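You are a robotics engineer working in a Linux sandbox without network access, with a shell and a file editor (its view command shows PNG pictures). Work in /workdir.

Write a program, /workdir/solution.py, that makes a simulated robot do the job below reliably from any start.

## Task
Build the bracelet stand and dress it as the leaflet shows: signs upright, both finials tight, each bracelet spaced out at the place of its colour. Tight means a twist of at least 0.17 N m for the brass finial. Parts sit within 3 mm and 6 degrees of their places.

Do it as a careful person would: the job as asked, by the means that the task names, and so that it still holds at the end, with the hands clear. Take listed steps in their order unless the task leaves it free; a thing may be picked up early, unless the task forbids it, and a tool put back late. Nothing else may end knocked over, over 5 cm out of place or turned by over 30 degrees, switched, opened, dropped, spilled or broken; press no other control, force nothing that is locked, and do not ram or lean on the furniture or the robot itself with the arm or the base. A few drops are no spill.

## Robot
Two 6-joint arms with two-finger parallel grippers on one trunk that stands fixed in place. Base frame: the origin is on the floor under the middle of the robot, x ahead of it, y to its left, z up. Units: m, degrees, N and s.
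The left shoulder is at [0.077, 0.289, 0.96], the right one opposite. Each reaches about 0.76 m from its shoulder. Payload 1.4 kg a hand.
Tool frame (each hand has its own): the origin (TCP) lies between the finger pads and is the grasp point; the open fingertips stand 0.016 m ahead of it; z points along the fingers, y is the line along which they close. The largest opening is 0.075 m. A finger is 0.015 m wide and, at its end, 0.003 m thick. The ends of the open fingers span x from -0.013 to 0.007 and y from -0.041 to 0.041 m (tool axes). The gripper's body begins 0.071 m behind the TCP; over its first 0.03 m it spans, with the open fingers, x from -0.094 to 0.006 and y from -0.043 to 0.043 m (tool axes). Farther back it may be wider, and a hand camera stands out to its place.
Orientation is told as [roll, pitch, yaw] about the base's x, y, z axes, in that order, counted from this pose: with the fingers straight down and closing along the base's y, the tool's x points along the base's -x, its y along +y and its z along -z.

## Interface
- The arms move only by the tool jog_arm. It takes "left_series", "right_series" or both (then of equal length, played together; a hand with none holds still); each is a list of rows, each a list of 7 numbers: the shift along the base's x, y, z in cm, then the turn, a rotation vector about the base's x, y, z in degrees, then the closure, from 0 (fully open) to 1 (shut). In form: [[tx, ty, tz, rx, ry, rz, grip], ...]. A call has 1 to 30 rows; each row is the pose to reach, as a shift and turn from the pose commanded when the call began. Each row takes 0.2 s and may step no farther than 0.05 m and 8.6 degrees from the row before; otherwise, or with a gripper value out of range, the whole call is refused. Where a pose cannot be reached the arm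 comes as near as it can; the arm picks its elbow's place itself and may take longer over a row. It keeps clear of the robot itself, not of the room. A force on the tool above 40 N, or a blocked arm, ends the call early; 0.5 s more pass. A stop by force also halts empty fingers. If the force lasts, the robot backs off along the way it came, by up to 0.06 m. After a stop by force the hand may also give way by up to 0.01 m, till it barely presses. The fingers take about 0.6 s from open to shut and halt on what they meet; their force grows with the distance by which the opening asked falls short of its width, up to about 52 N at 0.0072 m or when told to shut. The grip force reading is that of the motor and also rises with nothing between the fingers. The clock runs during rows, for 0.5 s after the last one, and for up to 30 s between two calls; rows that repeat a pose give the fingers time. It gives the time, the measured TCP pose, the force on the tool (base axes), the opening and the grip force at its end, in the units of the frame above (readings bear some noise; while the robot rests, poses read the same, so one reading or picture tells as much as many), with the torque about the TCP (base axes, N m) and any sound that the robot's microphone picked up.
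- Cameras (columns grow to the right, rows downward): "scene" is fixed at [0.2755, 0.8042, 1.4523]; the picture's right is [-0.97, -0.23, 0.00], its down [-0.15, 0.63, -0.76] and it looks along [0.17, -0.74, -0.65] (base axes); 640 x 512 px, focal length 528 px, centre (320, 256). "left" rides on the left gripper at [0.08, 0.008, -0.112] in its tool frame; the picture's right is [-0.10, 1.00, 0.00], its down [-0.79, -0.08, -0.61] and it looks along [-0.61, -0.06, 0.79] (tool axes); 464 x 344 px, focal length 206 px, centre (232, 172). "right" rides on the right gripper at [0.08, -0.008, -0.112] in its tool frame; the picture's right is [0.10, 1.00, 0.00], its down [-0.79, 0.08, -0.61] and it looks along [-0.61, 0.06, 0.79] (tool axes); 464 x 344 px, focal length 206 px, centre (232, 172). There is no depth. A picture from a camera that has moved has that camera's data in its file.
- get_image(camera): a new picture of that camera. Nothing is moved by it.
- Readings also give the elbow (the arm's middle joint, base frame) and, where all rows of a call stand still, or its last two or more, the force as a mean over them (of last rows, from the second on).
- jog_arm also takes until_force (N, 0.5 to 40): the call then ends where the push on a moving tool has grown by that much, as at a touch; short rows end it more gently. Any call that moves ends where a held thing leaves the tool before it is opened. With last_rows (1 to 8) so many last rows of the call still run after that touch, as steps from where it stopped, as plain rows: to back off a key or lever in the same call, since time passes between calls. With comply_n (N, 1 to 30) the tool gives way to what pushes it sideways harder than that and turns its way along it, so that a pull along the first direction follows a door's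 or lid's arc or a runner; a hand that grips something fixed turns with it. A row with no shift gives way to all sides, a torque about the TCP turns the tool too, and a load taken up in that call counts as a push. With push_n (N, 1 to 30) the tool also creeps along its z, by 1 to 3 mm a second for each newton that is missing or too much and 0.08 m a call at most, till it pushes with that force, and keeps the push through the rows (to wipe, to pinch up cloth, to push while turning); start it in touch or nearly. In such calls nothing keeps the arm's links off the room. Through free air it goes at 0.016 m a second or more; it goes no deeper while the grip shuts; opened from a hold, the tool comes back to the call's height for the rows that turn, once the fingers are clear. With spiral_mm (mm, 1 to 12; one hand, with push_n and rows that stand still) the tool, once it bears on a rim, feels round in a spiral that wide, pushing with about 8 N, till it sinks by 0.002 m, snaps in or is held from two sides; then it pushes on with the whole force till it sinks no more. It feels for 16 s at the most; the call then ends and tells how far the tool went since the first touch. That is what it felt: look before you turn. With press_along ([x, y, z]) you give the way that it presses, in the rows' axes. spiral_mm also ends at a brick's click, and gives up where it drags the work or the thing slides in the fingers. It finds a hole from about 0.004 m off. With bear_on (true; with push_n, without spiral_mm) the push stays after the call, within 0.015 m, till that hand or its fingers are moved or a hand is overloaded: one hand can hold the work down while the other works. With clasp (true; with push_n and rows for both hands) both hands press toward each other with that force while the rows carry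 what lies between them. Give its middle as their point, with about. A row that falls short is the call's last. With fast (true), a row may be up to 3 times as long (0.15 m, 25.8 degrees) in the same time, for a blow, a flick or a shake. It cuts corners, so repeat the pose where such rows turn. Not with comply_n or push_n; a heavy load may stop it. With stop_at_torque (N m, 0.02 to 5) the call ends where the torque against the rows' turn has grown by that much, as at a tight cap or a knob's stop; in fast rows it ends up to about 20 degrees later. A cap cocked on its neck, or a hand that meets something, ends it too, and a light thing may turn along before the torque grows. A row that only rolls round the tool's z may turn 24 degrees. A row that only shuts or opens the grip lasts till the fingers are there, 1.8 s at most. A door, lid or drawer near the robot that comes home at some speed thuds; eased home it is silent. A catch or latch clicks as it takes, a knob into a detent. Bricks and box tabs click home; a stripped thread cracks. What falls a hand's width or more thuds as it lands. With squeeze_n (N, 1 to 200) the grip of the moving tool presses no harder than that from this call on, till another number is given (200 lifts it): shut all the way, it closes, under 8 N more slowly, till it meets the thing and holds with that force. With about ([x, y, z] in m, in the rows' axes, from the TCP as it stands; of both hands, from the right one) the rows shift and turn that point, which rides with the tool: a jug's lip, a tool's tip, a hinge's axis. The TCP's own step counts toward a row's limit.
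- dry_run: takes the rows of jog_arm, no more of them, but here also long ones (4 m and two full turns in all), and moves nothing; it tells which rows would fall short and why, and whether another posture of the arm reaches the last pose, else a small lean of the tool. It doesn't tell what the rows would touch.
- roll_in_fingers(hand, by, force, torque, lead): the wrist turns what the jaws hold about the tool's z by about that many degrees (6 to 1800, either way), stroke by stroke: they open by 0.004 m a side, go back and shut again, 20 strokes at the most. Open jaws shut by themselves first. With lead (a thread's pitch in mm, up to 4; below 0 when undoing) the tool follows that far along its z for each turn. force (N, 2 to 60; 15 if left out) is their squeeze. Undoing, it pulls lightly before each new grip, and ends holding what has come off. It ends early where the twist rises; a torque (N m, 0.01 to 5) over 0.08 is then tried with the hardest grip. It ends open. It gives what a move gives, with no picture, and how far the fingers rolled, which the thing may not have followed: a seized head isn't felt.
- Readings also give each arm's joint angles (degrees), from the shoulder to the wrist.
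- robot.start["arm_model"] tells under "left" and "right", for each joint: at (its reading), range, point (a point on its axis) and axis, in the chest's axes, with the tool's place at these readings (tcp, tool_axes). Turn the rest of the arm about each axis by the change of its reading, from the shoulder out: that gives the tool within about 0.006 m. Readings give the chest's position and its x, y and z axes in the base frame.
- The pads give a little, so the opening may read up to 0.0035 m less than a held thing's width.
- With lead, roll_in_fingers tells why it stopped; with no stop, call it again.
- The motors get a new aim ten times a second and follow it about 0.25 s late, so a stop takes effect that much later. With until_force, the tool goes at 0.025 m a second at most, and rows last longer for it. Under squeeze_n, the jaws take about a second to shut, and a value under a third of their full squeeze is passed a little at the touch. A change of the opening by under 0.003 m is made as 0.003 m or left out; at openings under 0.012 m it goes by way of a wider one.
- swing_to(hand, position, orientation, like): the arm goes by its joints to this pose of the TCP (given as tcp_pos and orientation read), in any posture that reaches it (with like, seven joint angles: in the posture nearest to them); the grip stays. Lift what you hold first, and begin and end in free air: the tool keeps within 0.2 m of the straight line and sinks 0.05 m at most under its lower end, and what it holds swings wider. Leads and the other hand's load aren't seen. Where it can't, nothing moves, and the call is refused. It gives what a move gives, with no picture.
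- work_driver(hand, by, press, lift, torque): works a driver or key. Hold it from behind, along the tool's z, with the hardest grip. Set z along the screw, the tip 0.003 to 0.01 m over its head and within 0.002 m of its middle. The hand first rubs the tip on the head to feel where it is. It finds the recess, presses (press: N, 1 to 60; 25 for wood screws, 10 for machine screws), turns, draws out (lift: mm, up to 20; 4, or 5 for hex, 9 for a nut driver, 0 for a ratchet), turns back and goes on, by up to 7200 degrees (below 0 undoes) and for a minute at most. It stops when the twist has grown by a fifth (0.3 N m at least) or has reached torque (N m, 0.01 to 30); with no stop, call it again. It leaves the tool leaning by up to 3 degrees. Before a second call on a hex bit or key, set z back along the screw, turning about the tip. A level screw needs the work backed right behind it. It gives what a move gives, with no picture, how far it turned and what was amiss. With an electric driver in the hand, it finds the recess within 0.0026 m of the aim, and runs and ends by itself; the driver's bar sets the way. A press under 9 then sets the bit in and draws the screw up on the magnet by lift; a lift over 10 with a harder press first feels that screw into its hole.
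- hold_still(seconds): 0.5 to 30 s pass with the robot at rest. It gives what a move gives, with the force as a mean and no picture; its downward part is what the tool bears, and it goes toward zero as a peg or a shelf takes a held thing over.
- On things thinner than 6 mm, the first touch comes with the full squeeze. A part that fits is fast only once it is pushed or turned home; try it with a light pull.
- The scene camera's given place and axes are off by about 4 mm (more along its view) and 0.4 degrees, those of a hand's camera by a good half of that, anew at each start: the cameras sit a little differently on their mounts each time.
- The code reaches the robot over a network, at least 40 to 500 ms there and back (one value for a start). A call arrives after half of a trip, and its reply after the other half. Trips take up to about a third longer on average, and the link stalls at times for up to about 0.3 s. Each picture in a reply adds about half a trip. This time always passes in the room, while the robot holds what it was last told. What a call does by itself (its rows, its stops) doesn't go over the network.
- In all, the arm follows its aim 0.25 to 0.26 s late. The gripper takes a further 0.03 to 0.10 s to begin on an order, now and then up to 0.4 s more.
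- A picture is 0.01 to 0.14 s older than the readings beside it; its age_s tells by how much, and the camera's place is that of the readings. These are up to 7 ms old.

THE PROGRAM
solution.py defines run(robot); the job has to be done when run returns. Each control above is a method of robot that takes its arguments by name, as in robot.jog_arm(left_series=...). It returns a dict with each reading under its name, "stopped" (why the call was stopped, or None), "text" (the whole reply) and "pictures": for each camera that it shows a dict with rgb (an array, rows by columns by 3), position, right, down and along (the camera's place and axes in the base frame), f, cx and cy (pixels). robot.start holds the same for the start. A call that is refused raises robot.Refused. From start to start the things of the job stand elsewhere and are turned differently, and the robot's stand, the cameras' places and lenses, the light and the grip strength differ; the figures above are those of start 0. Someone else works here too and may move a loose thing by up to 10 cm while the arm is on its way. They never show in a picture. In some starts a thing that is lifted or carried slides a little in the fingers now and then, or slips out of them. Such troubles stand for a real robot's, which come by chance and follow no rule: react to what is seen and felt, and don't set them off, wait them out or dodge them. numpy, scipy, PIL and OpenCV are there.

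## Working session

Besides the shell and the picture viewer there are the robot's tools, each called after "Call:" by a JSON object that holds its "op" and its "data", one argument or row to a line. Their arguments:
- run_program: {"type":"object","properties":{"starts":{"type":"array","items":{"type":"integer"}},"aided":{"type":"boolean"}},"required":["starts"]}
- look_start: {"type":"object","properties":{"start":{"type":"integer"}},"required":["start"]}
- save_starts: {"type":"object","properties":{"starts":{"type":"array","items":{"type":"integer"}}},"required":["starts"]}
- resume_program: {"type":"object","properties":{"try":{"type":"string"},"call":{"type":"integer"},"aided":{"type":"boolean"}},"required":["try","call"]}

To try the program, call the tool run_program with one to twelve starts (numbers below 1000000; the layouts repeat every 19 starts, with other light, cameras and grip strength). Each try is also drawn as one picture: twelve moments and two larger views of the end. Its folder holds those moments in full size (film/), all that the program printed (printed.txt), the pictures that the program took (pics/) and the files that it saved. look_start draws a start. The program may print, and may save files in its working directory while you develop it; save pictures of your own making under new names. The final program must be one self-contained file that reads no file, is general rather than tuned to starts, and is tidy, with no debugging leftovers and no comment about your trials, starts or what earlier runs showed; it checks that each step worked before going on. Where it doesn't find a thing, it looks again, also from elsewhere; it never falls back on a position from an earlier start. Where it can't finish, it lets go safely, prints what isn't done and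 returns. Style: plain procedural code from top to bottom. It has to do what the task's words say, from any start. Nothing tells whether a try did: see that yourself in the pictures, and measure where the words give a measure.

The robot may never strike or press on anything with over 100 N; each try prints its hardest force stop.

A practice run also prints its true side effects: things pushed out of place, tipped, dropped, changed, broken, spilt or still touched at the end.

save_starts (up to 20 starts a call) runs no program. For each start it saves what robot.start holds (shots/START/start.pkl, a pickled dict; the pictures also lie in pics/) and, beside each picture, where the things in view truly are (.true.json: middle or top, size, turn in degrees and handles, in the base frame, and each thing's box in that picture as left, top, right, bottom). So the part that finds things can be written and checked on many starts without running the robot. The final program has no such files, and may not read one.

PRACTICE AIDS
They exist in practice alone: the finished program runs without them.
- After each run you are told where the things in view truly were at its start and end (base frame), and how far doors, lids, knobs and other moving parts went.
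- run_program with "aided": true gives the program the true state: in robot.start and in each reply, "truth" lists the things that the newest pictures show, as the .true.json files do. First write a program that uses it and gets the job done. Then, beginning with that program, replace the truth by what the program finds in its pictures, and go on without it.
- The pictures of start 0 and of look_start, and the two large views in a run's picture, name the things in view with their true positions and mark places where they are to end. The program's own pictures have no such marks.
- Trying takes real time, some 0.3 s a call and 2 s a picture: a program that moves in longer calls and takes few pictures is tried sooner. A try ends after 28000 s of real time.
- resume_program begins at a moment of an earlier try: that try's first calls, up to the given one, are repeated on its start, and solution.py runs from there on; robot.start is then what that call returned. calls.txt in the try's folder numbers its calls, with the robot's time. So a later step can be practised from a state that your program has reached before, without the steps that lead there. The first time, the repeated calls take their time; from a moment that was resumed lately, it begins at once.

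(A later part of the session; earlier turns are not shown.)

```bash
cd /workdir/dev; cat src/p2_shapes.py src/p5_room.py
```

```text
# ---------------------------------------------------------------- shapes of the things (sizes in mm)

TABLE_Z = 0.74
# Materials: mean and spread of log red/green, log blue/green and log brightness, each relative to the table top.
MATERIALS = {
    "table": (0.01, -0.01, -0.15, 0.02, 0.035, 0.35),
    "walnut": (0.35, -0.21, -0.95, 0.045, 0.05, 0.35),
    "oak": (0.25, -0.35, -0.7, 0.06, 0.08, 0.4),
    "brass": (0.27, -0.68, -0.9, 0.08, 0.22, 0.4),
    "velvet": (-0.03, 0.16, -1.05, 0.03, 0.045, 0.4),
    "grey": (0.02, 0.05, -0.9, 0.03, 0.04, 0.4),
    "pale": (0.0, 0.02, -0.3, 0.03, 0.04, 0.35),
    "paper": (-0.01, 0.1, 0.0, 0.03, 0.05, 0.3),
    "black": (0.08, 0.0, -2.1, 0.11, 0.1, 0.5),
    "red": (1.0, 0.0, -1.2, 0.25, 0.08, 0.35),
    "laced": (0.14, -0.22, -0.6, 0.07, 0.1, 0.45),
}
MATERIAL = {name: k for k, name in enumerate(MATERIALS)}
AXES = np.eye(3)


def spaced(half, step):
    n = int(np.ceil(2 * half / step))
    return (np.arange(n) + 0.5) * 2 * half / n - half


def block(size, centre, material, step=6):
    """A box as edge samples (point, direction, two face normals, outline only), skin samples, solid and opaque cores."""
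    half, centre = np.array(size) / 2, np.array(centre, float)
    edges, skin = [], []
    for k in range(3):
        i, j = (k + 1) % 3, (k + 2) % 3
        for a in (-1, 1):
            for b in (-1, 1):
                corner = centre + a * half[i] * AXES[i] + b * half[j] * AXES[j]
                edges += [np.r_[corner + t * AXES[k], AXES[k], a * AXES[i], b * AXES[j], 0] for t in spaced(half[k], step)]
            skin += [np.r_[centre + a * half[k] * AXES[k] + u * AXES[i] + v * AXES[j], a * AXES[k], MATERIAL[material]]
                     for u in spaced(half[i], step) for v in spaced(half[j], step)]
    return {"edges": edges, "skin": skin, "solids": [(pose(p=centre), half, -1)], "cores": [(pose(p=centre), half)]}


def drum(radius, length, centre, axis, material, cap=None, wall=None, step=6):
    """The same for a cylinder along one axis, or for a tube with that wall."""
    centre, along = np.array(centre, float), AXES[axis]
    ray = lambda a: np.cos(a) * AXES[(axis + 1) % 3] + np.sin(a) * AXES[(axis + 2) % 3]
    edges, skin = [], []
    for a in np.arange(32) * np.pi / 16:
        edges += [np.r_[centre + radius * ray(a) + t * along, along, ray(a - np.pi / 32), ray(a + np.pi / 32), 1]
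                  for t in spaced(length / 2, 1.5 * step)]
    for r, out, paint in [(radius, 1, material)] + ([(radius - wall, -1, cap)] if wall else []):
        for a in spaced(np.pi, min(step / r, 0.4)):
            edges += [np.r_[centre + r * ray(a) + end * length / 2 * along, ray(a + np.pi / 2), end * along, out * ray(a), 0]
                      for end in (-1, 1)]
            skin += [np.r_[centre + r * ray(a) + t * along, out * ray(a), MATERIAL[paint]] for t in spaced(length / 2, step)]
    frame = lambda a, r: pose(np.array([ray(a), ray(a + np.pi / 2), along]).T, centre + r * ray(a))
    if wall:
        solid = (frame(0, 0), np.array([wall, wall, length]) / 2, radius - wall / 2)
        cores = [(frame(a, solid[2]), np.array([wall - 1, radius / 2, length]) / 2) for a in np.arange(12) * np.pi / 6]
    else:
        skin += [np.r_[centre + r * ray(a) + end * length / 2 * along, end * along, MATERIAL[cap or material]]
                 for end in (-1, 1) for r in spaced(radius / 2, step) + radius / 2 for a in spaced(np.pi, step / r)]
        solid = (frame(0, 0), np.array([radius, radius, length / 2]), 0)
        cores = [(frame(a, 0), solid[1] * [0.69, 0.69, 1]) for a in (0, np.pi / 4)]
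    return {"edges": edges, "skin": skin, "solids": [solid], "cores": cores}


def mouth(size, centre, up, material, step=4):
    """The rim of a rectangular hole in a level face, and what is seen in it."""
    half, centre, normal = np.array(size) / 2, np.array(centre, float), up * AXES[2]
    edges = [np.r_[centre + a * half[1 - k] * AXES[1 - k] + t * AXES[k], AXES[k], normal, normal, 0]
             for k in (0, 1) for a in (-1, 1) for t in spaced(half[k], step)]
    skin = [np.r_[centre + [u, v, 0], normal, MATERIAL[material]]
            for u in spaced(half[0], step) for v in spaced(half[1], step)] if material else []
    return {"edges": edges, "skin": skin, "solids": [], "cores": [], "holes": [(pose(p=centre), np.r_[half, 1], -1)]}


def patch(piece):
    """Only the colour of a piece."""
    return {**piece, "edges": [], "solids": [], "cores": []}


def distance_to(solids, points):
    """Signed distance from points to the nearest solid: a box, or a cylinder or tube with that middle radius."""
    frames, halves, middles = solids
    local = put(inv(frames), points)
    across = np.abs(np.hypot(local[..., :1], local[..., 1:2]) - middles[:, None, None]) * [1, 0]
    over = np.abs(np.where(middles[:, None, None] < 0, local, np.concatenate([across, local[..., 2:]], -1))) - halves[:, None]
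    return (np.linalg.norm(np.maximum(over, 0), axis=-1) + np.minimum(over.max(-1), 0)).min(0)


def stacked(rows):
    """Rows of a pose and sizes in mm as one array for each column, in m."""
    frames, *sizes = map(np.array, zip(*rows))
    return pose(frames[:, :3, :3], frames[:, :3, 3] / 1000), *[size / 1000 for size in sizes]


def shape(*pieces):
    """Join pieces; skin that lies in a hole or against another piece is dropped."""
    order, skin = np.random.default_rng(0).permutation, []
    for piece in pieces:
        others = [solid for other in pieces if other is not piece for solid in other["solids"] + other.get("holes", [])]
        own = np.reshape(piece["skin"], (-1, 7))
        skin += list(own[distance_to(stacked(others), own[:, :3] / 1000) > 0.0001] if others else own)
    edges, skin = order([row for piece in pieces for row in piece["edges"]]), order(skin)
    edges[:, :3] /= 1000
    skin[:, :3] /= 1000
    frames, cores = stacked([core for piece in pieces for core in piece["cores"]])
    return {"edges": edges, "skin": skin, "frames": frames, "cores": cores - 0.0003,
            "solids": stacked([solid for piece in pieces for solid in piece["solids"]]),
            "radius": np.linalg.norm(edges[:, :3], axis=1).max(), "middle": pose(p=(edges[:, :3].min(0) + edges[:, :3].max(0)) / 2)}


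def finger_shape():
    """The outline of the open fingers as their camera sees it."""
    corners = np.array([[-41.6, 2, -23.3], [-26.2, 0.5, -8.1], [-9.7, 0.6, 14.9], [4.8, 0, 15], [4.8, 2.9, 15.4],
                        [4.8, 7.8, -11.6], [4.8, 15.1, -29.1], [4.8, 21.2, -43.8]]) + [0, 500 * FULL_OPEN, 0]
    edges = [np.r_[((a + b) / 2 + t * unit(b - a)) / 1000, unit(b - a), [0.6, 0, -0.8] * 2, 0]
             for line in (corners, corners * [1, -1, 1]) for a, b in zip(line, line[1:])
             for t in spaced(np.linalg.norm(b - a) / 2, 3)]
    return {"edges": np.array(edges), "frames": np.zeros((0, 4, 4)), "cores": np.zeros((0, 3))}


def post_shape(shaft):
    return shape(block((20, 20, shaft), (0, 0, shaft / 2), "oak"), block((14, 14, TENON), (0, 0, shaft + TENON / 2), "oak"),
                 drum(2.4, STUD, (0, 0, shaft + TENON + STUD / 2), 2, "brass", step=4))


def sign_shape(material):
    return shape(block((4, 54, 54), (0, 0, 0), material, 5))


TENON, STUD, HUB = 44, 12, 46
SHAFT = {"short post": 71, "tall post": 156}
SOCKET_X = {"short post": -30, "tall post": 66}
SLOT_X, SLOT_Y = -86, {"cream sign": 64, "black sign": 0, "red sign": -64}
POCKET_X = (-72, -24, 24, 72)
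SHAPES = {
    "base": shape(block((208, 204, 28), (0, 0, -14), "walnut", 8),
                  *[mouth((21, 21), (x, 0, 0), 1, "black") for x in SOCKET_X.values()],
                  *[mouth((5.2, 55.4), (SLOT_X, y, 0), 1, "black", 7) for y in SLOT_Y.values()]),
    "stand": shape(block((208, 204, 28), (0, 0, -14), "walnut", 50), block((6, 184, 34), (SLOT_X, 0, 17), "pale", 50),
                   *[block((66, 250, SHAFT[post] + 36), (x, 0, SHAFT[post] / 2 + 18), "velvet", 50) for post, x in SOCKET_X.items()]),
    "slab": shape(block((206, 206, 28), (0, 0, -14), "walnut", 8)),
    "bar": shape(block((36, HUB, HUB), (0, 0, 0), "oak"), *[mouth((15, 15), (0, 0, 23 * up), up, None) for up in (-1, 1)],
                 *[drum(22, 107, (71.5 * end, 0, 0), 0, "velvet", "brass", step=8) for end in (-1, 1)]),
    "short post": post_shape(SHAFT["short post"]),
    "tall post": post_shape(SHAFT["tall post"]),
    "collar": shape(*[block((40, 9, 9), (0, 15.5 * end, 0), "brass", 4) for end in (-1, 1)],
                    *[block((9, 40, 9), (15.5 * end, 0, 0), "brass", 4) for end in (-1, 1)]),
    "finial": shape(drum(12, 14.5, (0, 0, -3.75), 2, "brass", step=4), drum(8, 5, (0, 0, 6), 2, "brass", step=4),
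                    mouth((5, 5), (0, 0, -11), -1, "black", 2)),
    "cream sign": sign_shape("pale"),
    "black sign": sign_shape("black"),
    "red sign": sign_shape("red"),
    "bracelet": shape(drum(31.7, 19.5, (0, 0, 0), 0, "laced", "black", wall=2.4)),
    "tray": shape(block((210, 72, 16), (0, 0, 0), "grey", 8), *[mouth((26, 54), (x, 0, 8), 1, "grey", 8) for x in POCKET_X]),
    "rack": shape(block((104, 72, 22), (0, 0, 0), "pale")),
    "holder": shape(block((44, 94, 30), (0, 0, 0), "pale")),
    "leaflet": shape(block((3, 420, 310), (0, 0, 155), "paper", 50), patch(block((3.4, 420, 10), (0, 0, 6), "paper", 8)),
                     patch(block((3, 420, 20), (0, 0, -15), "table", 10)),
                     {**block((200, 430, 315), (103, 0, 157), "paper", 200), "edges": [], "skin": []}),
    "trunk": shape(block((370, 910, 36), (-20, 0, 839), "black", 50), block((90, 90, 900), (-100, 0, 1200), "black", 90)),
    "guard": shape(block((370, 910, 57), (-20, 0, 828.5), "black", 400)),
    "low clutter": shape(block((900, 1600, 75), (600, 0, 37), "table", 400)),
    "high clutter": shape(block((900, 1600, 75), (600, 0, 37), "table", 400), block((700, 1600, 215), (720, 0, 107), "table", 400),
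                          block((300, 1600, 270), (870, 0, 135), "table", 400)),
    "fingers": finger_shape(),
}
# The ways in which each kind lies on the table, and the turn after which it looks the same.
POST_RESTS = {"upright": (shift(z=0.006), 90), "standing": (shift(), 90), "lying": (shift(z=0.01) @ spin(y=90), 360)}
SIGN_RESTS = {"upright": (shift(z=0.033), 180), "lying": (shift(z=0.002) @ spin(y=90), 360)}
RESTS = {
    "base": {"upright": (shift(z=0.028), 360)},
    "slab": {"upright": (shift(z=0.028), 90)},
    "bar": {"upright": (shift(z=0.023), 180), "lying": (shift(z=0.023) @ spin(x=90), 180)},
    "short post": POST_RESTS, "tall post": POST_RESTS,
    "collar": {"upright": (shift(z=0.0045), 90), "on edge": (shift(z=0.02) @ spin(y=90), 180)},
    "finial": {"upright": (shift(z=0.011), 1), "lying": (shift(z=0.012) @ spin(y=90), 360),
               "upturned": (shift(z=0.011) @ spin(y=180), 1)},
    "cream sign": SIGN_RESTS, "black sign": SIGN_RESTS, "red sign": SIGN_RESTS,
    "bracelet": {"upright": (shift(z=0.035), 180), "lying": (shift(z=0.01) @ spin(y=90), 1)},
    "tray": {"upright": (shift(z=0.008), 180)},
    "leaflet": {"upright": (spin(y=31), 90)},
}


# ---------------------------------------------------------------- room to move

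RANDOM = np.random.default_rng(3)
THINGS = {"trunk": {"kind": "trunk", "pose": np.eye(4), "state": "fixed"}}
# A finger row by row: tool z, the x where it begins, and its thickness (mm).
FINGER = [(16, -9, 3), (8, -14, 4.5), (0, -19, 6), (-10, -26, 8), (-20, -37, 11), (-30, -49, 15), (-40, -69, 19), (-48, -92, 22)]
FINGER_POINTS = np.array([[x, y, z, 0] for z, low, thick in FINGER for x in np.linspace(low, 6, 3 - low // 40) for y in (0, thick)]) / 1000
BODY_BALLS = np.array([[x, y, -86, 15] for x in (-79, -56, -32, -9) for y in (-28, 0, 28)]
                      + [[x, y, z, 0] for x in (-94, 6) for y in (-43, -21, 0, 21, 43) for z in (-71, -101)]
                      + [[-44, 0, z, 34] for z in (-115, -140, -166)] + [[x, 0, -122, 10] for x in (10, 30, 50)]) / 1000


def arm_balls(hand, q, width):
    """Centres (..., n, 3) and radii of balls that cover an arm from the elbow to the fingertips,
    and the centres of the hand's balls as the robot itself reckons them."""
    elbow, knuckle, wrist, tool = chain(hand, q + ARMS[hand]["errors"][0])
    finger = FINGER_POINTS + [0, width / 2, 0, 0]
    own = np.vstack([finger, finger * [1, -1, 1, 1], BODY_BALLS, [0.085, 0.008 * SIDE[hand], -0.119, 0.02]])
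    forearm = np.stack([elbow + part * (knuckle - elbow) for part in (0, 0.25, 0.5, 0.75, 1)], -2)
    centres = np.concatenate([put(true_tool(hand, q), own[:, :3]), put(wrist, [[-0.045, 0, 0], [0, 0, -0.037]]), forearm], -2)
    return centres, np.r_[own[:, 3], 0.04, 0.04, 0.06, 0.06, 0.055, 0.05, 0.05], put(forward(hand, q), own[:, :3])


def room_round(points, radii, skip=(), close=()):
    """The least distance from each set of points (..., n, 3) to the table and the things, up to 0.04 m.
    The things named as close are meant to be come near, so their distance counts for more."""
    flat, radii = points.reshape(-1, 3), np.broadcast_to(radii, points.shape[:-1]).ravel()
    room = np.full(len(flat), 0.04)
    if "table" not in skip:
        room = np.minimum(room, (flat[:, 2] - radii - TABLE_Z) * (8 if "table" in close else 1))
    for name, thing in THINGS.items():
        if name not in skip and thing["state"] != "held":
            frames, halves, middles = SHAPES[thing["kind"]]["solids"]
            near = np.linalg.norm(flat - thing["pose"][:3, 3], axis=1) - radii < SHAPES[thing["kind"]]["radius"] + 0.04
            if near.any():
                apart = distance_to((thing["pose"] @ frames, halves, middles), flat[near]) - radii[near]
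                room[near] = np.minimum(room[near], apart * (8 if name in close else 1))
    return room.reshape(points.shape[:-1]).min(-1, initial=0.04)


def arm_room(hand, q, width, skip=(), close=()):
    """The same for an arm, which also has to keep off both shoulders and the robot's guard round its trunk."""
    centres, radii, reckoned = arm_balls(hand, q, width)
    guard = distance_to(SHAPES["guard"]["solids"], reckoned.reshape(-1, 3)).reshape(reckoned.shape[:-1]) - radii[:-7] - 0.008
    other = np.linalg.norm(centres - shoulder(OTHER[hand]), axis=-1) - radii - 0.11
    own = np.linalg.norm(centres[..., :-5, :] - shoulder(hand), axis=-1) - radii[:-5] - 0.075
    return np.min([room_round(centres, radii, skip, close), other.min(-1), own.min(-1), guard.min(-1)], 0)


def thing_room(kind, poses, skip=(), close=()):
    """The same for a thing at these poses."""
    form = SHAPES[kind]
    return room_round(put(poses, np.vstack([form["edges"][:90, :3], form["skin"][:40, :3]])), 0.0, skip, close)


def load_room(hand, q):
    """The room round an arm as it now grips, with what it holds."""
    arm = ARMS[hand]
    room = arm_room(hand, q, max(arm["width"], FULL_OPEN * (1 - arm["grip"])))
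    return np.minimum(room, thing_room(THINGS[arm["held"]]["kind"], true_tool(hand, q) @ arm["hold"])) if arm["held"] else room


def strain(q):
    """How awkward a posture is; infinite if it is out of range."""
    margin = np.minimum(q - JOINT_RANGE[:, 0], JOINT_RANGE[:, 1] - q) - [0, 0, 20, 0, 10, 0]
    cost = (np.maximum(1 - margin / 20, 0) ** 2).sum(-1) + (((q - [0, 30, 80, 40, 90, 0]) / [150, 150, 150, 200, 120, 250]) ** 2).sum(-1)
    return np.where((margin > 2.5).all(-1), cost, np.inf)


def is_free(hand, a, b, ends, wanted):
    """Whether the straight way between two postures has the wanted room, of which less is asked near the route's ends."""
    q = np.linspace(a, b, int(np.abs(b - a).max() / 1.5) + 2)
    asked = np.min([room - 0.003 + 0.002 * np.maximum(np.abs(q - end).max(1) - 3, 0) for end, room in ends], 0)
    return all((load_room(hand, q[k::4]) > np.minimum(asked[k::4], wanted)).all() for k in range(min(4, len(q))))


def shortest_free(hand, nodes, ends, wanted):
    """The shortest free way from the first of these postures to the second by way of the others, or None."""
    lengths = np.linalg.norm((nodes[:, None] - nodes) * [1, 1, 1, 0.6, 0.6, 0.3], axis=-1) + 8
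    free = set()
    for _ in range(300):
        before = dijkstra(lengths, indices=1, directed=False, return_predecessors=True)[1]
        if before[0] < 0:
            break
        way = [0]
        while way[-1] != 1:
            way.append(before[way[-1]])
        for i, j in zip(way, way[1:]):
            if (i, j) not in free and not is_free(hand, nodes[i], nodes[j], ends, wanted):
                lengths[i, j] = lengths[j, i] = np.inf
                break
            free.add((i, j))
        else:
            return list(nodes[way[1:]])
    return None


def roomy(hand, poses, wanted):
    """The postures for those of these tool poses that the arm reaches with the wanted room."""
    q = joints_for(hand, poses)
    q = q[np.isfinite(strain(q))]
    return q[load_room(hand, q) > wanted]


def route(hand, start, goal, wanted):
    """Postures by which the arm gets from one posture to another with the wanted room; None if there are none.
    Ways that go up or back from both ends are tried first, then detours, and last ways high over everything."""
    ends = [(q, load_room(hand, q)) for q in (start, goal)]
    if is_free(hand, start, goal, ends, wanted):
        return [goal]
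    exits = [moved(T, length * unit(way)) for T in true_tool(hand, np.array([start, goal])) for length in (0.03, 0.07, 0.12, 0.18, 0.25)
             for way in (AXES[2], -T[:3, 2], AXES[2] + 0.6 * unit((shoulder(hand) - T[:3, 3]) * [1, 1, 0]))]
    nodes = np.vstack([start, goal, roomy(hand, np.array(exits), 0.0)])
    first, second = RANDOM.choice(nodes, (2, 600))
    tools = true_tool(hand, first + RANDOM.random((600, 1)) * (second - first))
    steps = (RANDOM.normal(size=(600, 6)) * [50, 50, 60, 12, 12, 15] + [-20, 0, 50, 0, 0, 0]) * RANDOM.uniform(0.1, 1.6, (600, 1))
    detours = roomy(hand, pose(rot(steps[:, 3:]) @ tools[:, :3, :3], tools[:, :3, 3] + steps[:, :3] / 1000), wanted + 0.003)
    high = roomy(hand, np.array([moved(downward(SIDE[hand] * heading, tilt), shoulder(hand) + rot(SIDE[hand] * heading * AXES[2]) @ [reach, 0, 0.12])
                                 for heading in range(-75, 51, 25) for reach, tilt in ((0.26, 25), (0.42, 40))]), wanted)
    for more in (detours[:0], detours[:25], high, np.vstack([high, detours[25:100]])):
        if corners := shortest_free(hand, np.vstack([nodes, more]), ends, wanted):
            return corners
    return None
```

```bash
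cd /workdir/dev; cat src/p3_vision.py
```

```text
# ---------------------------------------------------------------- pictures

def colour_tables():
    """For each colour bin: how much likelier each material is than the background, and which dye it shows."""
    bins = np.stack(np.meshgrid(*[low + (np.arange(n) + 0.5) * step for low, step, n in COLOUR_BINS], indexing="ij"), -1)
    bins, model = bins.reshape(-1, 1, 3), np.array(list(MATERIALS.values()))
    spread = np.sqrt(model[:, 3:] ** 2 + (np.array([0.015, 0.02, 0]) * (0.7 - np.minimum(bins[..., 2:], 0))) ** 2)
    likely = np.exp(-0.5 * (((bins - model[:, :3]) / spread) ** 2).sum(-1)) / spread.prod(-1) + 1
    verdicts = np.clip(np.log(2 * likely / (likely.mean(1) + likely[:, 0])[:, None]) / 1.5, -1, 1)
    paper, laced = verdicts[:, MATERIAL["paper"]], verdicts[:, MATERIAL["laced"]]
    plain = verdicts[:, [MATERIAL[name] for name in ("walnut", "oak", "velvet")]].max(1)
    tints, rays = bins[:, 0, :2] - LACE, np.array(list(HUES.values())) - LACE
    dyes = (unit(tints) @ unit(rays).T > 0.95) & ((np.linalg.norm(tints, axis=1) > 0.3) & (plain < 0.3))[:, None]
    laced[:] = np.max([2 * dyes.any(1) - 1, laced, 0.5 * paper], 0)
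    return verdicts.astype(np.float32), dyes


LACE = (0.12, -0.17)
HUES = {"teal": (-1.0, 0.08), "blue": (-0.4, 0.6), "purple": (0.43, 0.55), "red": (0.85, -0.02),
        "orange": (0.75, -0.52), "yellow": (0.22, -1.1), "green": (-0.6, -0.6)}
COLOUR_BINS = [(-1.0, 0.025, 104), (-1.5, 0.03, 84), (-3.0, 0.25, 14)]
COLOUR_TABLE, DYE_TABLE = colour_tables()


def project(picture, X):
    return X[..., :2] / np.maximum(X[..., 2:], 1e-3) * picture["f"] + picture["centre"]


def in_sight(picture, X, pixels):
    """Whether points fall on a part of the picture that the gripper leaves free, and their places in it."""
    rows, columns = picture["free"].shape
    u = np.clip(pixels[..., 0] + 0.5, 0, columns - 1).astype(np.int32)
    v = np.clip(pixels[..., 1] + 0.5, 0, rows - 1).astype(np.int32)
    place = v * columns + u
    return picture["free"].ravel()[place] & (X[..., 2] > 0.02), place


def gripper_pieces(width):
    """Corners of convex pieces (tool frame) that cover the fingers and the gripper's body."""
    tip = np.array([[5, 0, 15], [-10, 0, 15], [5, 3, 15], [5, 8, -12], [-26, 0, -8], [5, 0, -30]]) / 1000
    root = np.array([[5, 8, -12], [5, 24, -50], [5, 0, -60], [5, 14, -70], [-26, 0, -8], [-48, 0, -29], [-92, 0, -48]]) / 1000
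    body = np.array([[x, y, z] for x, z in ((7, -64), (7, -95), (-94, -50), (-94, -95)) for y in (-44, 44)]) / 1000
    return [(piece + [0, width / 2, 0]) * [1, side, 1] for piece in (tip, root) for side in (-1, 1)] + [body]


def develop(shot, hand, mount, width, way):
    """A picture made ready for fitting: colour bins, edge directions and the part that the gripper leaves free."""
    seen_from = pose(Rotation.from_matrix(np.array([shot["right"], shot["down"], shot["along"]]).T).as_matrix(), shot["position"])
    smooth = cv2.GaussianBlur(shot["rgb"].astype(np.float32), (0, 0), 0.6)
    picture = {"hand": hand, "q": inverse(hand, seen_from @ inv(CAMERA_MOUNT[hand])), "way": way, "width": width,
               "smooth": np.round(smooth).astype(np.uint8), "f": shot["f"], "centre": np.array([shot["cx"], shot["cy"]]) - 0.5}
    free = np.zeros(smooth.shape[:2], np.uint8)
    free[3:-3, 3:-3] = 1
    for piece in gripper_pieces(width):
        outline = cv2.convexHull(np.round(project(picture, put(inv(mount), piece))).astype(np.int32))
        cv2.fillPoly(free, [outline], 0)
        cv2.polylines(free, [outline], True, 0, 5)
    picture["free"] = free > 0
    shade = np.log(smooth + 12)
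    du, dv = cv2.Sobel(shade, cv2.CV_32F, 1, 0) / 8, cv2.Sobel(shade, cv2.CV_32F, 0, 1) / 8
    uu, vv, uv = [cv2.GaussianBlur(product.sum(-1), (0, 0), 1.3) for product in (du * du, dv * dv, du * dv)]
    picture["grain"] = np.float16(np.stack([uu - vv, 2 * uv], -1) / (uu + vv + 0.004)[..., None]).reshape(-1, 2)
    return picture


def tints_of(picture, places=slice(None)):
    """Log red/green, log blue/green and log brightness of pixels."""
    shade = np.log(picture["smooth"].reshape(-1, 3)[places] + np.float32(12))
    return shade @ np.float32([[1, 0, 1 / 3], [-1, -1, 1 / 3], [0, 1, 1 / 3]])


def table_pixels(picture, eye):
    """Tints of the pixels that look at the stretch of table in front of the robot."""
    x, y = np.meshgrid(np.arange(0.3, 0.72, 0.01), np.arange(-0.5, 0.6, 0.01))
    X = put(inv(eye), np.stack([x.ravel(), y.ravel(), np.full(x.size, TABLE_Z)], -1))
    seen, place = in_sight(picture, X, project(picture, X))
    return tints_of(picture, place[seen])


def balance(picture, eye, cast):
    """Refer the colours to those of the table top, and bin them."""
    tints = table_pixels(picture, eye)
    tints = tints[np.abs(tints[:, :2] - cast[:2]).max(1) < 0.06]
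    level = np.percentile(tints[:, 2], 75) if len(tints) > 150 else cast[2]
    tints = (tints_of(picture) - np.float32([cast[0], cast[1], level])).T
    index = [np.clip((tint - low) / step, 0, n - 1).astype(int) for tint, (low, step, n) in zip(tints, COLOUR_BINS)]
    picture["bins"] = np.ravel_multi_index(index, [n for _, _, n in COLOUR_BINS]).astype(np.int32)


# ---------------------------------------------------------------- fitting shapes to pictures

def first_hit(eye, ways, frames, halves):
    """How far along each way from the eye it meets each box, in lengths of that way."""
    back = inv(frames)
    start, ways = put(back, [eye]), ways @ np.swapaxes(back[:, :3, :3], 1, 2) + 1e-12
    a, b = (-halves[:, None] - start) / ways, (halves[:, None] - start) / ways
    enter, leave = np.minimum(a, b).max(-1), np.maximum(a, b).min(-1)
    return np.where((enter < leave) & (enter > 0), enter, np.inf)


def view_of(picture, eye, covers=()):
    """A picture with its camera's pose, and the depth at which known things (kind, pose) cover it."""
    view = {"picture": picture, "eye": eye, "depth": np.full(picture["free"].size, 9, np.float16)}
    for kind, T in covers:
        cover(view, kind, T)
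    return view


def cover(view, kind, T):
    picture = view["picture"]
    depth = view["depth"].reshape(picture["free"].shape)
    for frame, half in zip(inv(view["eye"]) @ T @ SHAPES[kind]["frames"], SHAPES[kind]["cores"] + 0.001):
        corners = put(frame, CORNERS * half)
        pixels = np.clip(project(picture, corners), 0, depth.shape[::-1])
        (u0, v0), (u1, v1) = pixels.min(0).astype(int), np.ceil(pixels.max(0)).astype(int)
        if corners[:, 2].max() > 0 and u1 > u0 and v1 > v0:
            flat = (np.stack(np.meshgrid(np.arange(u0, u1, 2), np.arange(v0, v1, 2)), -1) + 0.5 - picture["centre"]) / picture["f"]
            hits = first_hit(np.zeros(3), np.insert(flat.reshape(-1, 2), 2, 1, 1), frame[None], half[None]).reshape(flat.shape[:2])
            depth[v0:v1, u0:u1] = np.minimum(depth[v0:v1, u0:u1], hits.repeat(2, 0).repeat(2, 1)[:v1 - v0, :u1 - u0])


def edges_in_view(view, T, edges):
    """Pixels and normals of edge samples at poses T in the camera, and which are outlines or creases in sight."""
    picture = view["picture"]
    X, turn = put(T, edges[:, :3]), np.swapaxes(T[..., :3, :3], -1, -2)
    eye = inv(T)[..., None, :3, 3]
    sight = unit(edges[:, :3] - eye)
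    a, b = (sight * edges[:, 6:9]).sum(-1), (sight * edges[:, 9:12]).sum(-1)
    pixels, along = project(picture, X), edges[:, 3:6] @ turn
    normal = unit((along[..., :2] * X[..., 2:] - X[..., :2] * along[..., 2:])[..., ::-1] * [1, -1])
    seen, place = in_sight(picture, X, pixels)
    seen &= view["depth"][place] > X[..., 2] - 0.004
    outline = seen & np.where(edges[:, 12] > 0, a * b < 0, (np.minimum(a, b) < -0.1) & ((a * b < 0) | (a == b)))
    crease = seen & ~outline & (edges[:, 12] == 0) & (np.maximum(a, b) < 0)
    return pixels, normal, place, outline, crease


def likeness(kind, poses, views, samples=120):
    """How well a shape at each pose fits the colours and edges of the views (-1 to 1), and how much of it is seen."""
    skin, edges = SHAPES[kind]["skin"][:samples], SHAPES[kind]["edges"][:2 * samples]
    sums = np.zeros((4, len(poses)))
    for view in views:
        picture, cameras = view["picture"], inv(view["eye"]) @ poses
        ahead = np.nonzero(cameras[:, 2, 3] > 0.3 * np.linalg.norm(cameras[:, :3, 3], axis=1))[0]
        for some in np.array_split(ahead, len(ahead) // 1000 + 1):
            T = cameras[some]
            X = put(T, skin[:, :3])
            seen, place = in_sight(picture, X, project(picture, X))
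            facing = -(unit(X) * (skin[:, 3:6] @ np.swapaxes(T[:, :3, :3], 1, 2))).sum(-1)
            near = 1 / np.maximum(np.linalg.norm(T[:, :3, 3], axis=1), 0.3) ** 2
            weight = seen * np.maximum(facing, 0) * (view["depth"][place] > X[..., 2] - 0.004)
            sums[0, some] += near * (weight * COLOUR_TABLE[picture["bins"][place], skin[:, 6].astype(int)]).sum(1)
            sums[1, some] += near * weight.sum(1)
            _, normal, place, outline, _ = edges_in_view(view, T, edges)
            grain = picture["grain"][place]
            agree = grain[..., 0] * (normal[..., 0] ** 2 - normal[..., 1] ** 2) + grain[..., 1] * 2 * normal.prod(-1)
            sums[2, some] += near * (outline * agree).sum(1)
            sums[3, some] += near * outline.sum(1)
    doubt = 0.25 * len(skin)
    return sums[0] / (sums[1] + doubt), sums[2] / (sums[3] + doubt)


def trace(view, kind, T, reach):
    """Look across each visible edge sample for the nearest clear edge in the picture."""
    picture, form = view["picture"], SHAPES[kind]
    edges = form["edges"]
    pixels, normal, _, outline, crease = edges_in_view(view, inv(view["eye"]) @ T, edges)
    seen = np.nonzero(outline | crease & (reach < 4))[0]
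    eye = (inv(T) @ view["eye"])[:3, 3]
    seen = seen[(first_hit(eye, edges[seen, :3] - eye, form["frames"], form["cores"]) > 0.995).all(0)]
    if not len(seen):
        return None
    pixels, normal, steps = pixels[seen], normal[seen], np.arange(-reach - 1, reach + 1.01, 0.5)
    profile = np.float32(0)
    for aside in (-1.2, 0, 1.2):
        where = (pixels[:, None] + normal[:, None] * steps[:, None] + aside * normal[:, None, ::-1] * [1, -1]).astype(np.float32)
        profile = profile + cv2.remap(picture["smooth"], where[..., 0], where[..., 1], cv2.INTER_LINEAR, borderMode=cv2.BORDER_REPLICATE) / 3
    slope = np.linalg.norm(profile[:, 2:] - profile[:, :-2], axis=-1)
    before, peak, after, steps = slope[:, :-2], slope[:, 1:-1], slope[:, 2:], steps[2:-2]
    strength = peak / (profile[:, 2:-2].mean(-1) + 25) * ((peak >= before) & (peak >= after))
    best = (np.sqrt(strength) * np.exp(-0.5 * (steps / (0.8 * reach)) ** 2)).argmax(1)
    a, b, c, strength = [array[np.arange(len(best)), best] for array in (before, peak, after, strength)]
    offset = steps[best] + 0.5 * np.clip(0.5 * (a - c) / (a - 2 * b + c - 1e-6), -0.5, 0.5)
    return {"points": edges[seen, :3], "pixels": pixels + normal * offset[:, None], "normal": normal, "which": seen,
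            "weight": np.clip((strength - 0.04) / 0.2, 0, 1) * np.where(outline[seen], 1, 0.4), "outline": outline[seen]}


def refine(kind, start, views, spread, reach=4, axes=None, guess=None):
    """Fit a shape's pose to the edges in the views. The pose may leave the start by the spread (3 mm, 3 degrees)
    in the given axes. Gives the pose, the share of outline found, its number of samples and the fit's information."""
    axes = pose(p=start[:3, 3]) if axes is None else axes
    stiffness = np.diag((np.array(spread, float) * np.repeat([0.001, np.pi / 180], 3)) ** -2.0)
    T, reaches = start if guess is None else guess, [reach * 0.62 ** k for k in range(8) if reach * 0.62 ** k > 2.2] + [2, 2]
    for reach in reaches:
        traces = [(view, trace(view, kind, T, reach)) for view in views]
        traces = [(view, found) for view, found in traces if found]
        if not traces:
            return start, 0.0, 0, np.zeros((6, 6))
        scale = max(0.35 * reach - 0.1, 0.6)
        for _ in range(3):
            information, pull, misses = np.zeros((6, 6)), np.zeros(6), []
            for view, found in traces:
                camera = inv(view["eye"]) @ axes
                local = put(inv(axes) @ T, found["points"])
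                X, normal = put(camera, local), found["normal"]
                miss = ((found["pixels"] - project(view["picture"], X)) * normal).sum(1)
                slope = np.c_[normal, -(normal * X[:, :2]).sum(1) / X[:, 2]] * view["picture"]["f"] / X[:, 2:] @ camera[:3, :3]
                J = np.c_[slope, np.cross(local, slope)]
                weight = found["weight"] / (1 + (miss / scale) ** 2) ** 2 / (2 * scale) ** 2
                information += J.T @ (J * weight[:, None])
                pull += J.T @ (weight * miss)
                misses.append(((np.abs(miss) < 1) & (found["weight"] > 0.1))[found["outline"]])
            off = inv(axes) @ T @ inv(start) @ axes
            step = np.linalg.solve(information + stiffness, pull - stiffness @ np.r_[off[:3, 3], np.radians(turn_of(off))])
            T = axes @ pose(rot(np.degrees(step[3:])), step[:3]) @ inv(axes) @ T
    hits = np.concatenate(misses)
    return T, hits.sum() / (len(hits) + 3), len(hits), information


# ---------------------------------------------------------------- finding things on the table

CELL = 0.004
SHARES_ROOM = [{"bracelet", "tray"}, {"short post", "tall post", "holder"}, {"cream sign", "black sign", "red sign", "rack"}]
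TABLE = np.array([[0.1, -0.8], [1.0, 0.8]])


def on_table(points, margin):
    return ((points[..., :2] >= TABLE[0] + margin) & (points[..., :2] <= TABLE[1] - margin)).all(-1)


def chart(views, low, high):
    """A grid over part of the table, for which the views' verdicts on each material are gathered height by height."""
    return {"views": views, "low": np.array(low), "size": np.ceil((np.array(high) - low) / CELL).astype(int), "layers": {}}


def layer(grid, level):
    if level not in grid["layers"]:
        x, y = np.meshgrid(*[grid["low"][k] + CELL * np.arange(grid["size"][k]) for k in (0, 1)], indexing="ij")
        points = np.stack([x.ravel(), y.ravel(), np.full(x.size, TABLE_Z + 2 * CELL * level)], -1)
        total, weights = np.zeros((x.size, len(MATERIALS)), np.float32), np.full(x.size, 1, np.float32)
        for view in grid["views"]:
            X = put(inv(view["eye"]), points)
            seen, place = in_sight(view["picture"], X, project(view["picture"], X))
            seen = np.nonzero(seen & (view["depth"][place] > X[:, 2] - 0.01))[0]
            weight = (np.maximum((X[seen] ** 2).sum(1), 0.09) ** -1.5).astype(np.float32) / 3
            total[seen] += weight[:, None] * COLOUR_TABLE[view["picture"]["bins"][place[seen]]]
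            weights[seen] += weight
        grid["layers"][level] = (total / weights[:, None]).T.reshape(-1, *x.shape).copy()
    return grid["layers"][level]


def yaws_for(kind, rest):
    period = RESTS[kind][rest][1]
    return spaced(period / 2, np.clip(0.35 / SHAPES[kind]["radius"], 5, 15))


def hunches(kind, rest, grid, count):
    """The poses on the grid, lying in one way, whose colours fit best."""
    resting, skin = RESTS[kind][rest][0], SHAPES[kind]["skin"]
    best, best_yaw = np.full(grid["size"], -1.0), np.zeros(grid["size"])
    for yaw in yaws_for(kind, rest):
        T = spin(z=yaw) @ resting
        shown = skin[skin[:, 3:6] @ T[:3, :3].T @ [-0.5, 0, 0.85] > 0.2][:48]
        score = np.zeros(grid["size"], np.float32)
        for (x, y, z), material in zip(put(T, shown[:, :3]) / CELL, shown[:, 6].astype(int)):
            score += np.roll(layer(grid, round(z / 2))[material], (-round(x), -round(y)), (0, 1)) / len(shown)
        best_yaw[score > best], best = yaw, np.maximum(best, score)
    cells = np.argwhere((best >= cv2.dilate(best, np.ones((3, 3)))) & (best > -0.3))
    cells = cells[np.argsort(-best[tuple(cells.T)])]
    cells = cells[on_table(grid["low"] + CELL * cells, 0.0)][:count]
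    places = np.c_[grid["low"] + CELL * cells, np.full(len(cells), TABLE_Z)]
    return pose(rot(best_yaw[tuple(cells.T)][:, None] * AXES[2]), places) @ resting


def scatter(T, spread, count, axes=None):
    """Poses strewn about a pose by the spread (3 mm, 3 degrees) in the given axes; the first is the pose itself."""
    steps = np.random.default_rng(1).normal(size=(count, 6)) * spread * (np.arange(count) > 0)[:, None]
    axes = pose(p=T[:3, 3]) if axes is None else axes
    return axes @ nudge(steps) @ inv(axes) @ T


def best_views(views, T, count=5):
    """The views that show a place from nearest and with least in the way."""
    merits = []
    for view in views:
        X = put(inv(view["eye"]), T[:3, 3] + CORNERS * 0.02)
        seen, place = in_sight(view["picture"], X, project(view["picture"], X))
        merits.append((seen & (view["depth"][place] > X[:, 2] - 0.03)).mean() / np.linalg.norm(X[0]) ** 2)
    return [views[k] for k in np.argsort(merits)[::-1][:count] if merits[k] > 0]


def settle_on(kind, T, views, spread):
    """Search about a pose, then fit the edges. Gives the pose and its merit."""
    for part in (1, 0.4):
        poses = scatter(T, part * np.array(spread), 120)
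        T = poses[np.argmax(sum(likeness(kind, poses, views, 60)))]
    T, found, _, _ = refine(kind, T, views, np.maximum(spread, 0.3), 3)
    colour, edge = likeness(kind, T[None], views, 200)
    return T, float(found + colour[0] + 2 * edge[0]) / 4


def closeness(kind, T, views):
    """How closely clear edges and the right colours lie where a thing at this pose would show them (up to 1).
    Edges that run across the picture count as much as those that run up it."""
    marks, counts = np.zeros(2), np.ones(2)
    for view in views:
        if found := trace(view, kind, T, 2):
            miss = ((found["pixels"] - project(view["picture"], put(inv(view["eye"]) @ T, found["points"]))) * found["normal"]).sum(1)
            shares = found["outline"][:, None] * found["normal"] ** 2
            marks, counts = marks + (np.sqrt(found["weight"]) * np.exp(-(miss / 0.7) ** 2)) @ shares, counts + shares.sum(0)
    return float(0.75 * (marks / counts).mean() + 0.25 * likeness(kind, T[None], views, 200)[0][0])


def track(kind, start, views, spread, axes=None, trust=0.08):
    """Fit a thing that is seen from near by: where it should be, unless a pose about there fits clearly better."""
    poses = scatter(start, spread, 400, axes)
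    guesses = [start, start, *poses[np.argsort(-sum(likeness(kind, poses, views, 60)))[:3]]]
    fits = [refine(kind, start, views, spread, reach, axes, guess)[0] for guess, reach in zip(guesses, (3, 8, 5, 5, 5))]
    merits = np.array([closeness(kind, T, views) for T in fits])
    best = np.argmax(merits + [trust, 0, 0, 0, 0])
    return fits[best], merits[best]


def carrier_of(thing):
    """The base for a part that is fitted, the tray for a bracelet that stands in one, else None."""
    if thing["state"] == "placed":
        return "base"
    trays = [name for name in STOCK["tray"][1] if name in THINGS and thing["kind"] == "bracelet" and thing["rest"] == "upright"]
    return next((name for name in trays if (np.abs(inv(THINGS[name]["pose"]) @ thing["pose"])[:2, 3] < [0.1, 0.03]).all()), None)


def riders(name):
    """The parts that go along when a thing is moved."""
    return [other for other, thing in THINGS.items() if carrier_of(thing) == name]


def is_vacant(kind, poses):
    """Whether a thing could be at each pose, given those that are known."""
    mates = [other for group in SHARES_ROOM if kind in group for other in group - {kind}]
    skip = [name for name, thing in THINGS.items() if thing["kind"] in mates or thing["state"] in ("held", "guessed")] + riders(kind)
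    others = [thing for name, thing in THINGS.items() if name not in skip]
    apart = np.linalg.norm(poses[..., None, :3, 3] - [other["pose"][:3, 3] for other in others], axis=-1)
    least = [0.1 if kind == other["kind"] == "tray" else min(0.02, SHAPES[kind]["radius"]) for other in others]
    return (thing_room(kind, poses, ["table", *skip]) > -0.005) & (apart > least).all(-1)


def try_poses(kind, rest, poses, scores, views, tries):
    """Fit the most promising of these poses. Gives (merit, rest, pose) for each."""
    radius, found, taken = SHAPES[kind]["radius"], [], []
    slack, turn = max(4, 40 * radius), np.clip(0.25 / radius, 2.5, 10)
    spread = [slack, slack, 2 if rest == "upright" and kind not in ("tray", "base", "finial", "collar") else 0, 0, 0, turn]
    poses = poses[np.argsort(-scores)[:200]]
    for T in poses[is_vacant(kind, poses)]:
        if len(taken) < tries and all(gap(T, other)[0] > 0.0045 * slack for other in taken):
            taken.append(T)
            T, merit = settle_on(kind, T, best_views(views, T), spread)
            found.append((merit, rest, T))
    return found


def set_down(thing):
    """Put a thing at the height at which it rests; a bracelet stands higher in a tray than on the table."""
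    T, height = thing["pose"], RESTS[thing["kind"]][thing["rest"]][0][2, 3]
    if (thing["kind"], thing["rest"]) == ("bracelet", "upright"):
        height = 0.038 if carrier_of(thing) else 0.0325
    thing["pose"] = moved(T, (TABLE_Z + height - T[2, 3]) * AXES[2])


def find(kind, views, rests, tries=6):
    """Likely poses of a kind of thing anywhere on the table."""
    grid, found = chart(views, TABLE[0] - 0.05, TABLE[1]), []
    for rest in rests:
        poses = hunches(kind, rest, grid, 200)
        found += try_poses(kind, rest, poses, sum(likeness(kind, poses, views, 60)), views, tries)
    return found


def floor_at(places):
    """The height of what a thing would lie on at each place."""
    heights = np.full(len(places), TABLE_Z)
    for thing in THINGS.values():
        if thing["kind"] in ("base", "tray", "rack", "holder") and thing["state"] != "guessed":
            half = SHAPES[thing["kind"]]["solids"][1][0]
            over = (np.abs(put(inv(thing["pose"]), places)[:, :2]) < half[:2]).all(1)
            heights[over] = (thing["pose"] @ SHAPES[thing["kind"]]["middle"])[2, 3] + half[2]
    return heights


def search(kind, views, rests, centre, reach):
    """The same near one place, also on top of other things, by trying every pose there."""
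    steps, found = spaced(reach, max(0.005, 0.06 * SHAPES[kind]["radius"])), []
    places = np.array([[centre[0] + x, centre[1] + y, TABLE_Z] for x in steps for y in steps if np.hypot(x, y) <= reach])
    places = np.unique(np.vstack([places, np.c_[places[:, :2], floor_at(places)]]), axis=0)
    near = best_views(views, pose(p=centre), 4)
    for rest in rests:
        resting = RESTS[kind][rest][0]
        resting = moved(resting, (resting @ SHAPES[kind]["middle"])[:3, 3] * [-1, -1, 0])
        poses = np.vstack([moved(spin(z=yaw) @ resting, places) for yaw in yaws_for(kind, rest)])
        found += try_poses(kind, rest, poses, sum(likeness(kind, poses, near, 30)), views, 3)
    return found


def middle_of(kind, T):
    return (T @ SHAPES[kind]["middle"])[..., :3, 3]


def fit_freely(kind, T, views):
    """Search widely about a pose, for a thing that leans on another. Gives the pose and its merit."""
    turn = np.clip(0.9 / SHAPES[kind]["radius"], 7, 28)
    for part in (1, 1, 0.6, 0.35):
        poses = scatter(T, part * np.array([9, 9, 7, turn, turn, turn]), 500, pose(spin(z=100 * part)[:3, :3], middle_of(kind, T)))
        T = poses[np.argmax(sum(likeness(kind, poses, views, 60)))]
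    return settle_on(kind, T, views, [2, 2, 2, turn / 5, turn / 5, turn / 5])


def print_up(T, views):
    """A sign's pose, turned in its plane so that its print lies in the upper half."""
    y, z = np.meshgrid(spaced(0.023, 0.001), spaced(0.023, 0.001))
    points, toward = np.c_[np.zeros(y.size), y.ravel(), z.ravel()], np.zeros(3)
    for view in views:
        X = put(inv(view["eye"]) @ T, points)
        seen, place = in_sight(view["picture"], X, project(view["picture"], X))
        shade = tints_of(view["picture"], place)[:, 2].reshape(y.shape)
        detail = np.abs(shade - cv2.GaussianBlur(shade, (0, 0), 2.5)).ravel()
        toward += (detail - detail.mean()) @ points * (seen & (view["depth"][place] > X[:, 2] - 0.004)).mean() ** 4
    return T @ max(turns(0, 90), key=lambda turn: turn[:3, 2] @ toward)


def hues_of(T, views):
    """For a bracelet, the share of its outside that shows each colour; white is the lack of any."""
    skin, dyes = SHAPES["bracelet"]["skin"], [np.zeros((20, len(HUES)))]
    skin = skin[skin[:, 6] == MATERIAL["laced"]]
    for view in best_views(views, T, 8):
        camera = inv(view["eye"]) @ T
        X = put(camera, skin[:, :3])
        seen, place = in_sight(view["picture"], X, project(view["picture"], X))
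        seen &= (view["depth"][place] > X[:, 2] - 0.006) & ((unit(X) * (skin[:, 3:6] @ camera[:3, :3].T)).sum(1) < -0.2)
        dyes.append(DYE_TABLE[view["picture"]["bins"][place[seen]]])
    shares = np.sqrt(np.vstack(dyes).mean(0))
    return dict(zip([*HUES, "white"], [*shares, 0.45 - shares.max()]))


def find_table(grid):
    """Note the stretch that the table top covers."""
    bare = cv2.morphologyEx((layer(grid, 0)[MATERIAL["table"]] > 0.15).astype(np.uint8), cv2.MORPH_OPEN, np.ones((3, 3)))
    x, y = [grid["low"][k] + CELL * np.arange(grid["size"][k]) for k in (0, 1)]
    near = x[np.argmax(bare[:, np.abs(y) < 0.55].mean(1) > 0.12)]
    across = y[bare[(x > near) & (x < near + 0.4)].mean(0) > 0.3]
    TABLE[:] = [[near, across.min(initial=-0.5)], [near + 0.65, across.max(initial=0.5)]]


def odd_spots(views):
    """Places on the table where something lies that isn't known, the oddest first."""
    grid = chart(views, TABLE[0] + 0.008, TABLE[1] - 0.02)
    odd = cv2.GaussianBlur(np.maximum(0.2 - layer(grid, 0)[MATERIAL["table"]], 0), (0, 0), 4)
    cells, spots = np.argwhere(odd > -1)[np.argsort(-odd.ravel())[:np.count_nonzero(odd > 0.1)]], []
    places = np.c_[grid["low"] + CELL * cells, np.full(len(cells), TABLE_Z + 0.02)]
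    places = places[room_round(places[:, None], 0.0, ["table", "unknown"]) > 0.01] if len(cells) else places
    while len(places):
        spots.append(places[0])
        places = places[np.linalg.norm(places - places[0], axis=1) > 0.05]
    return spots
```

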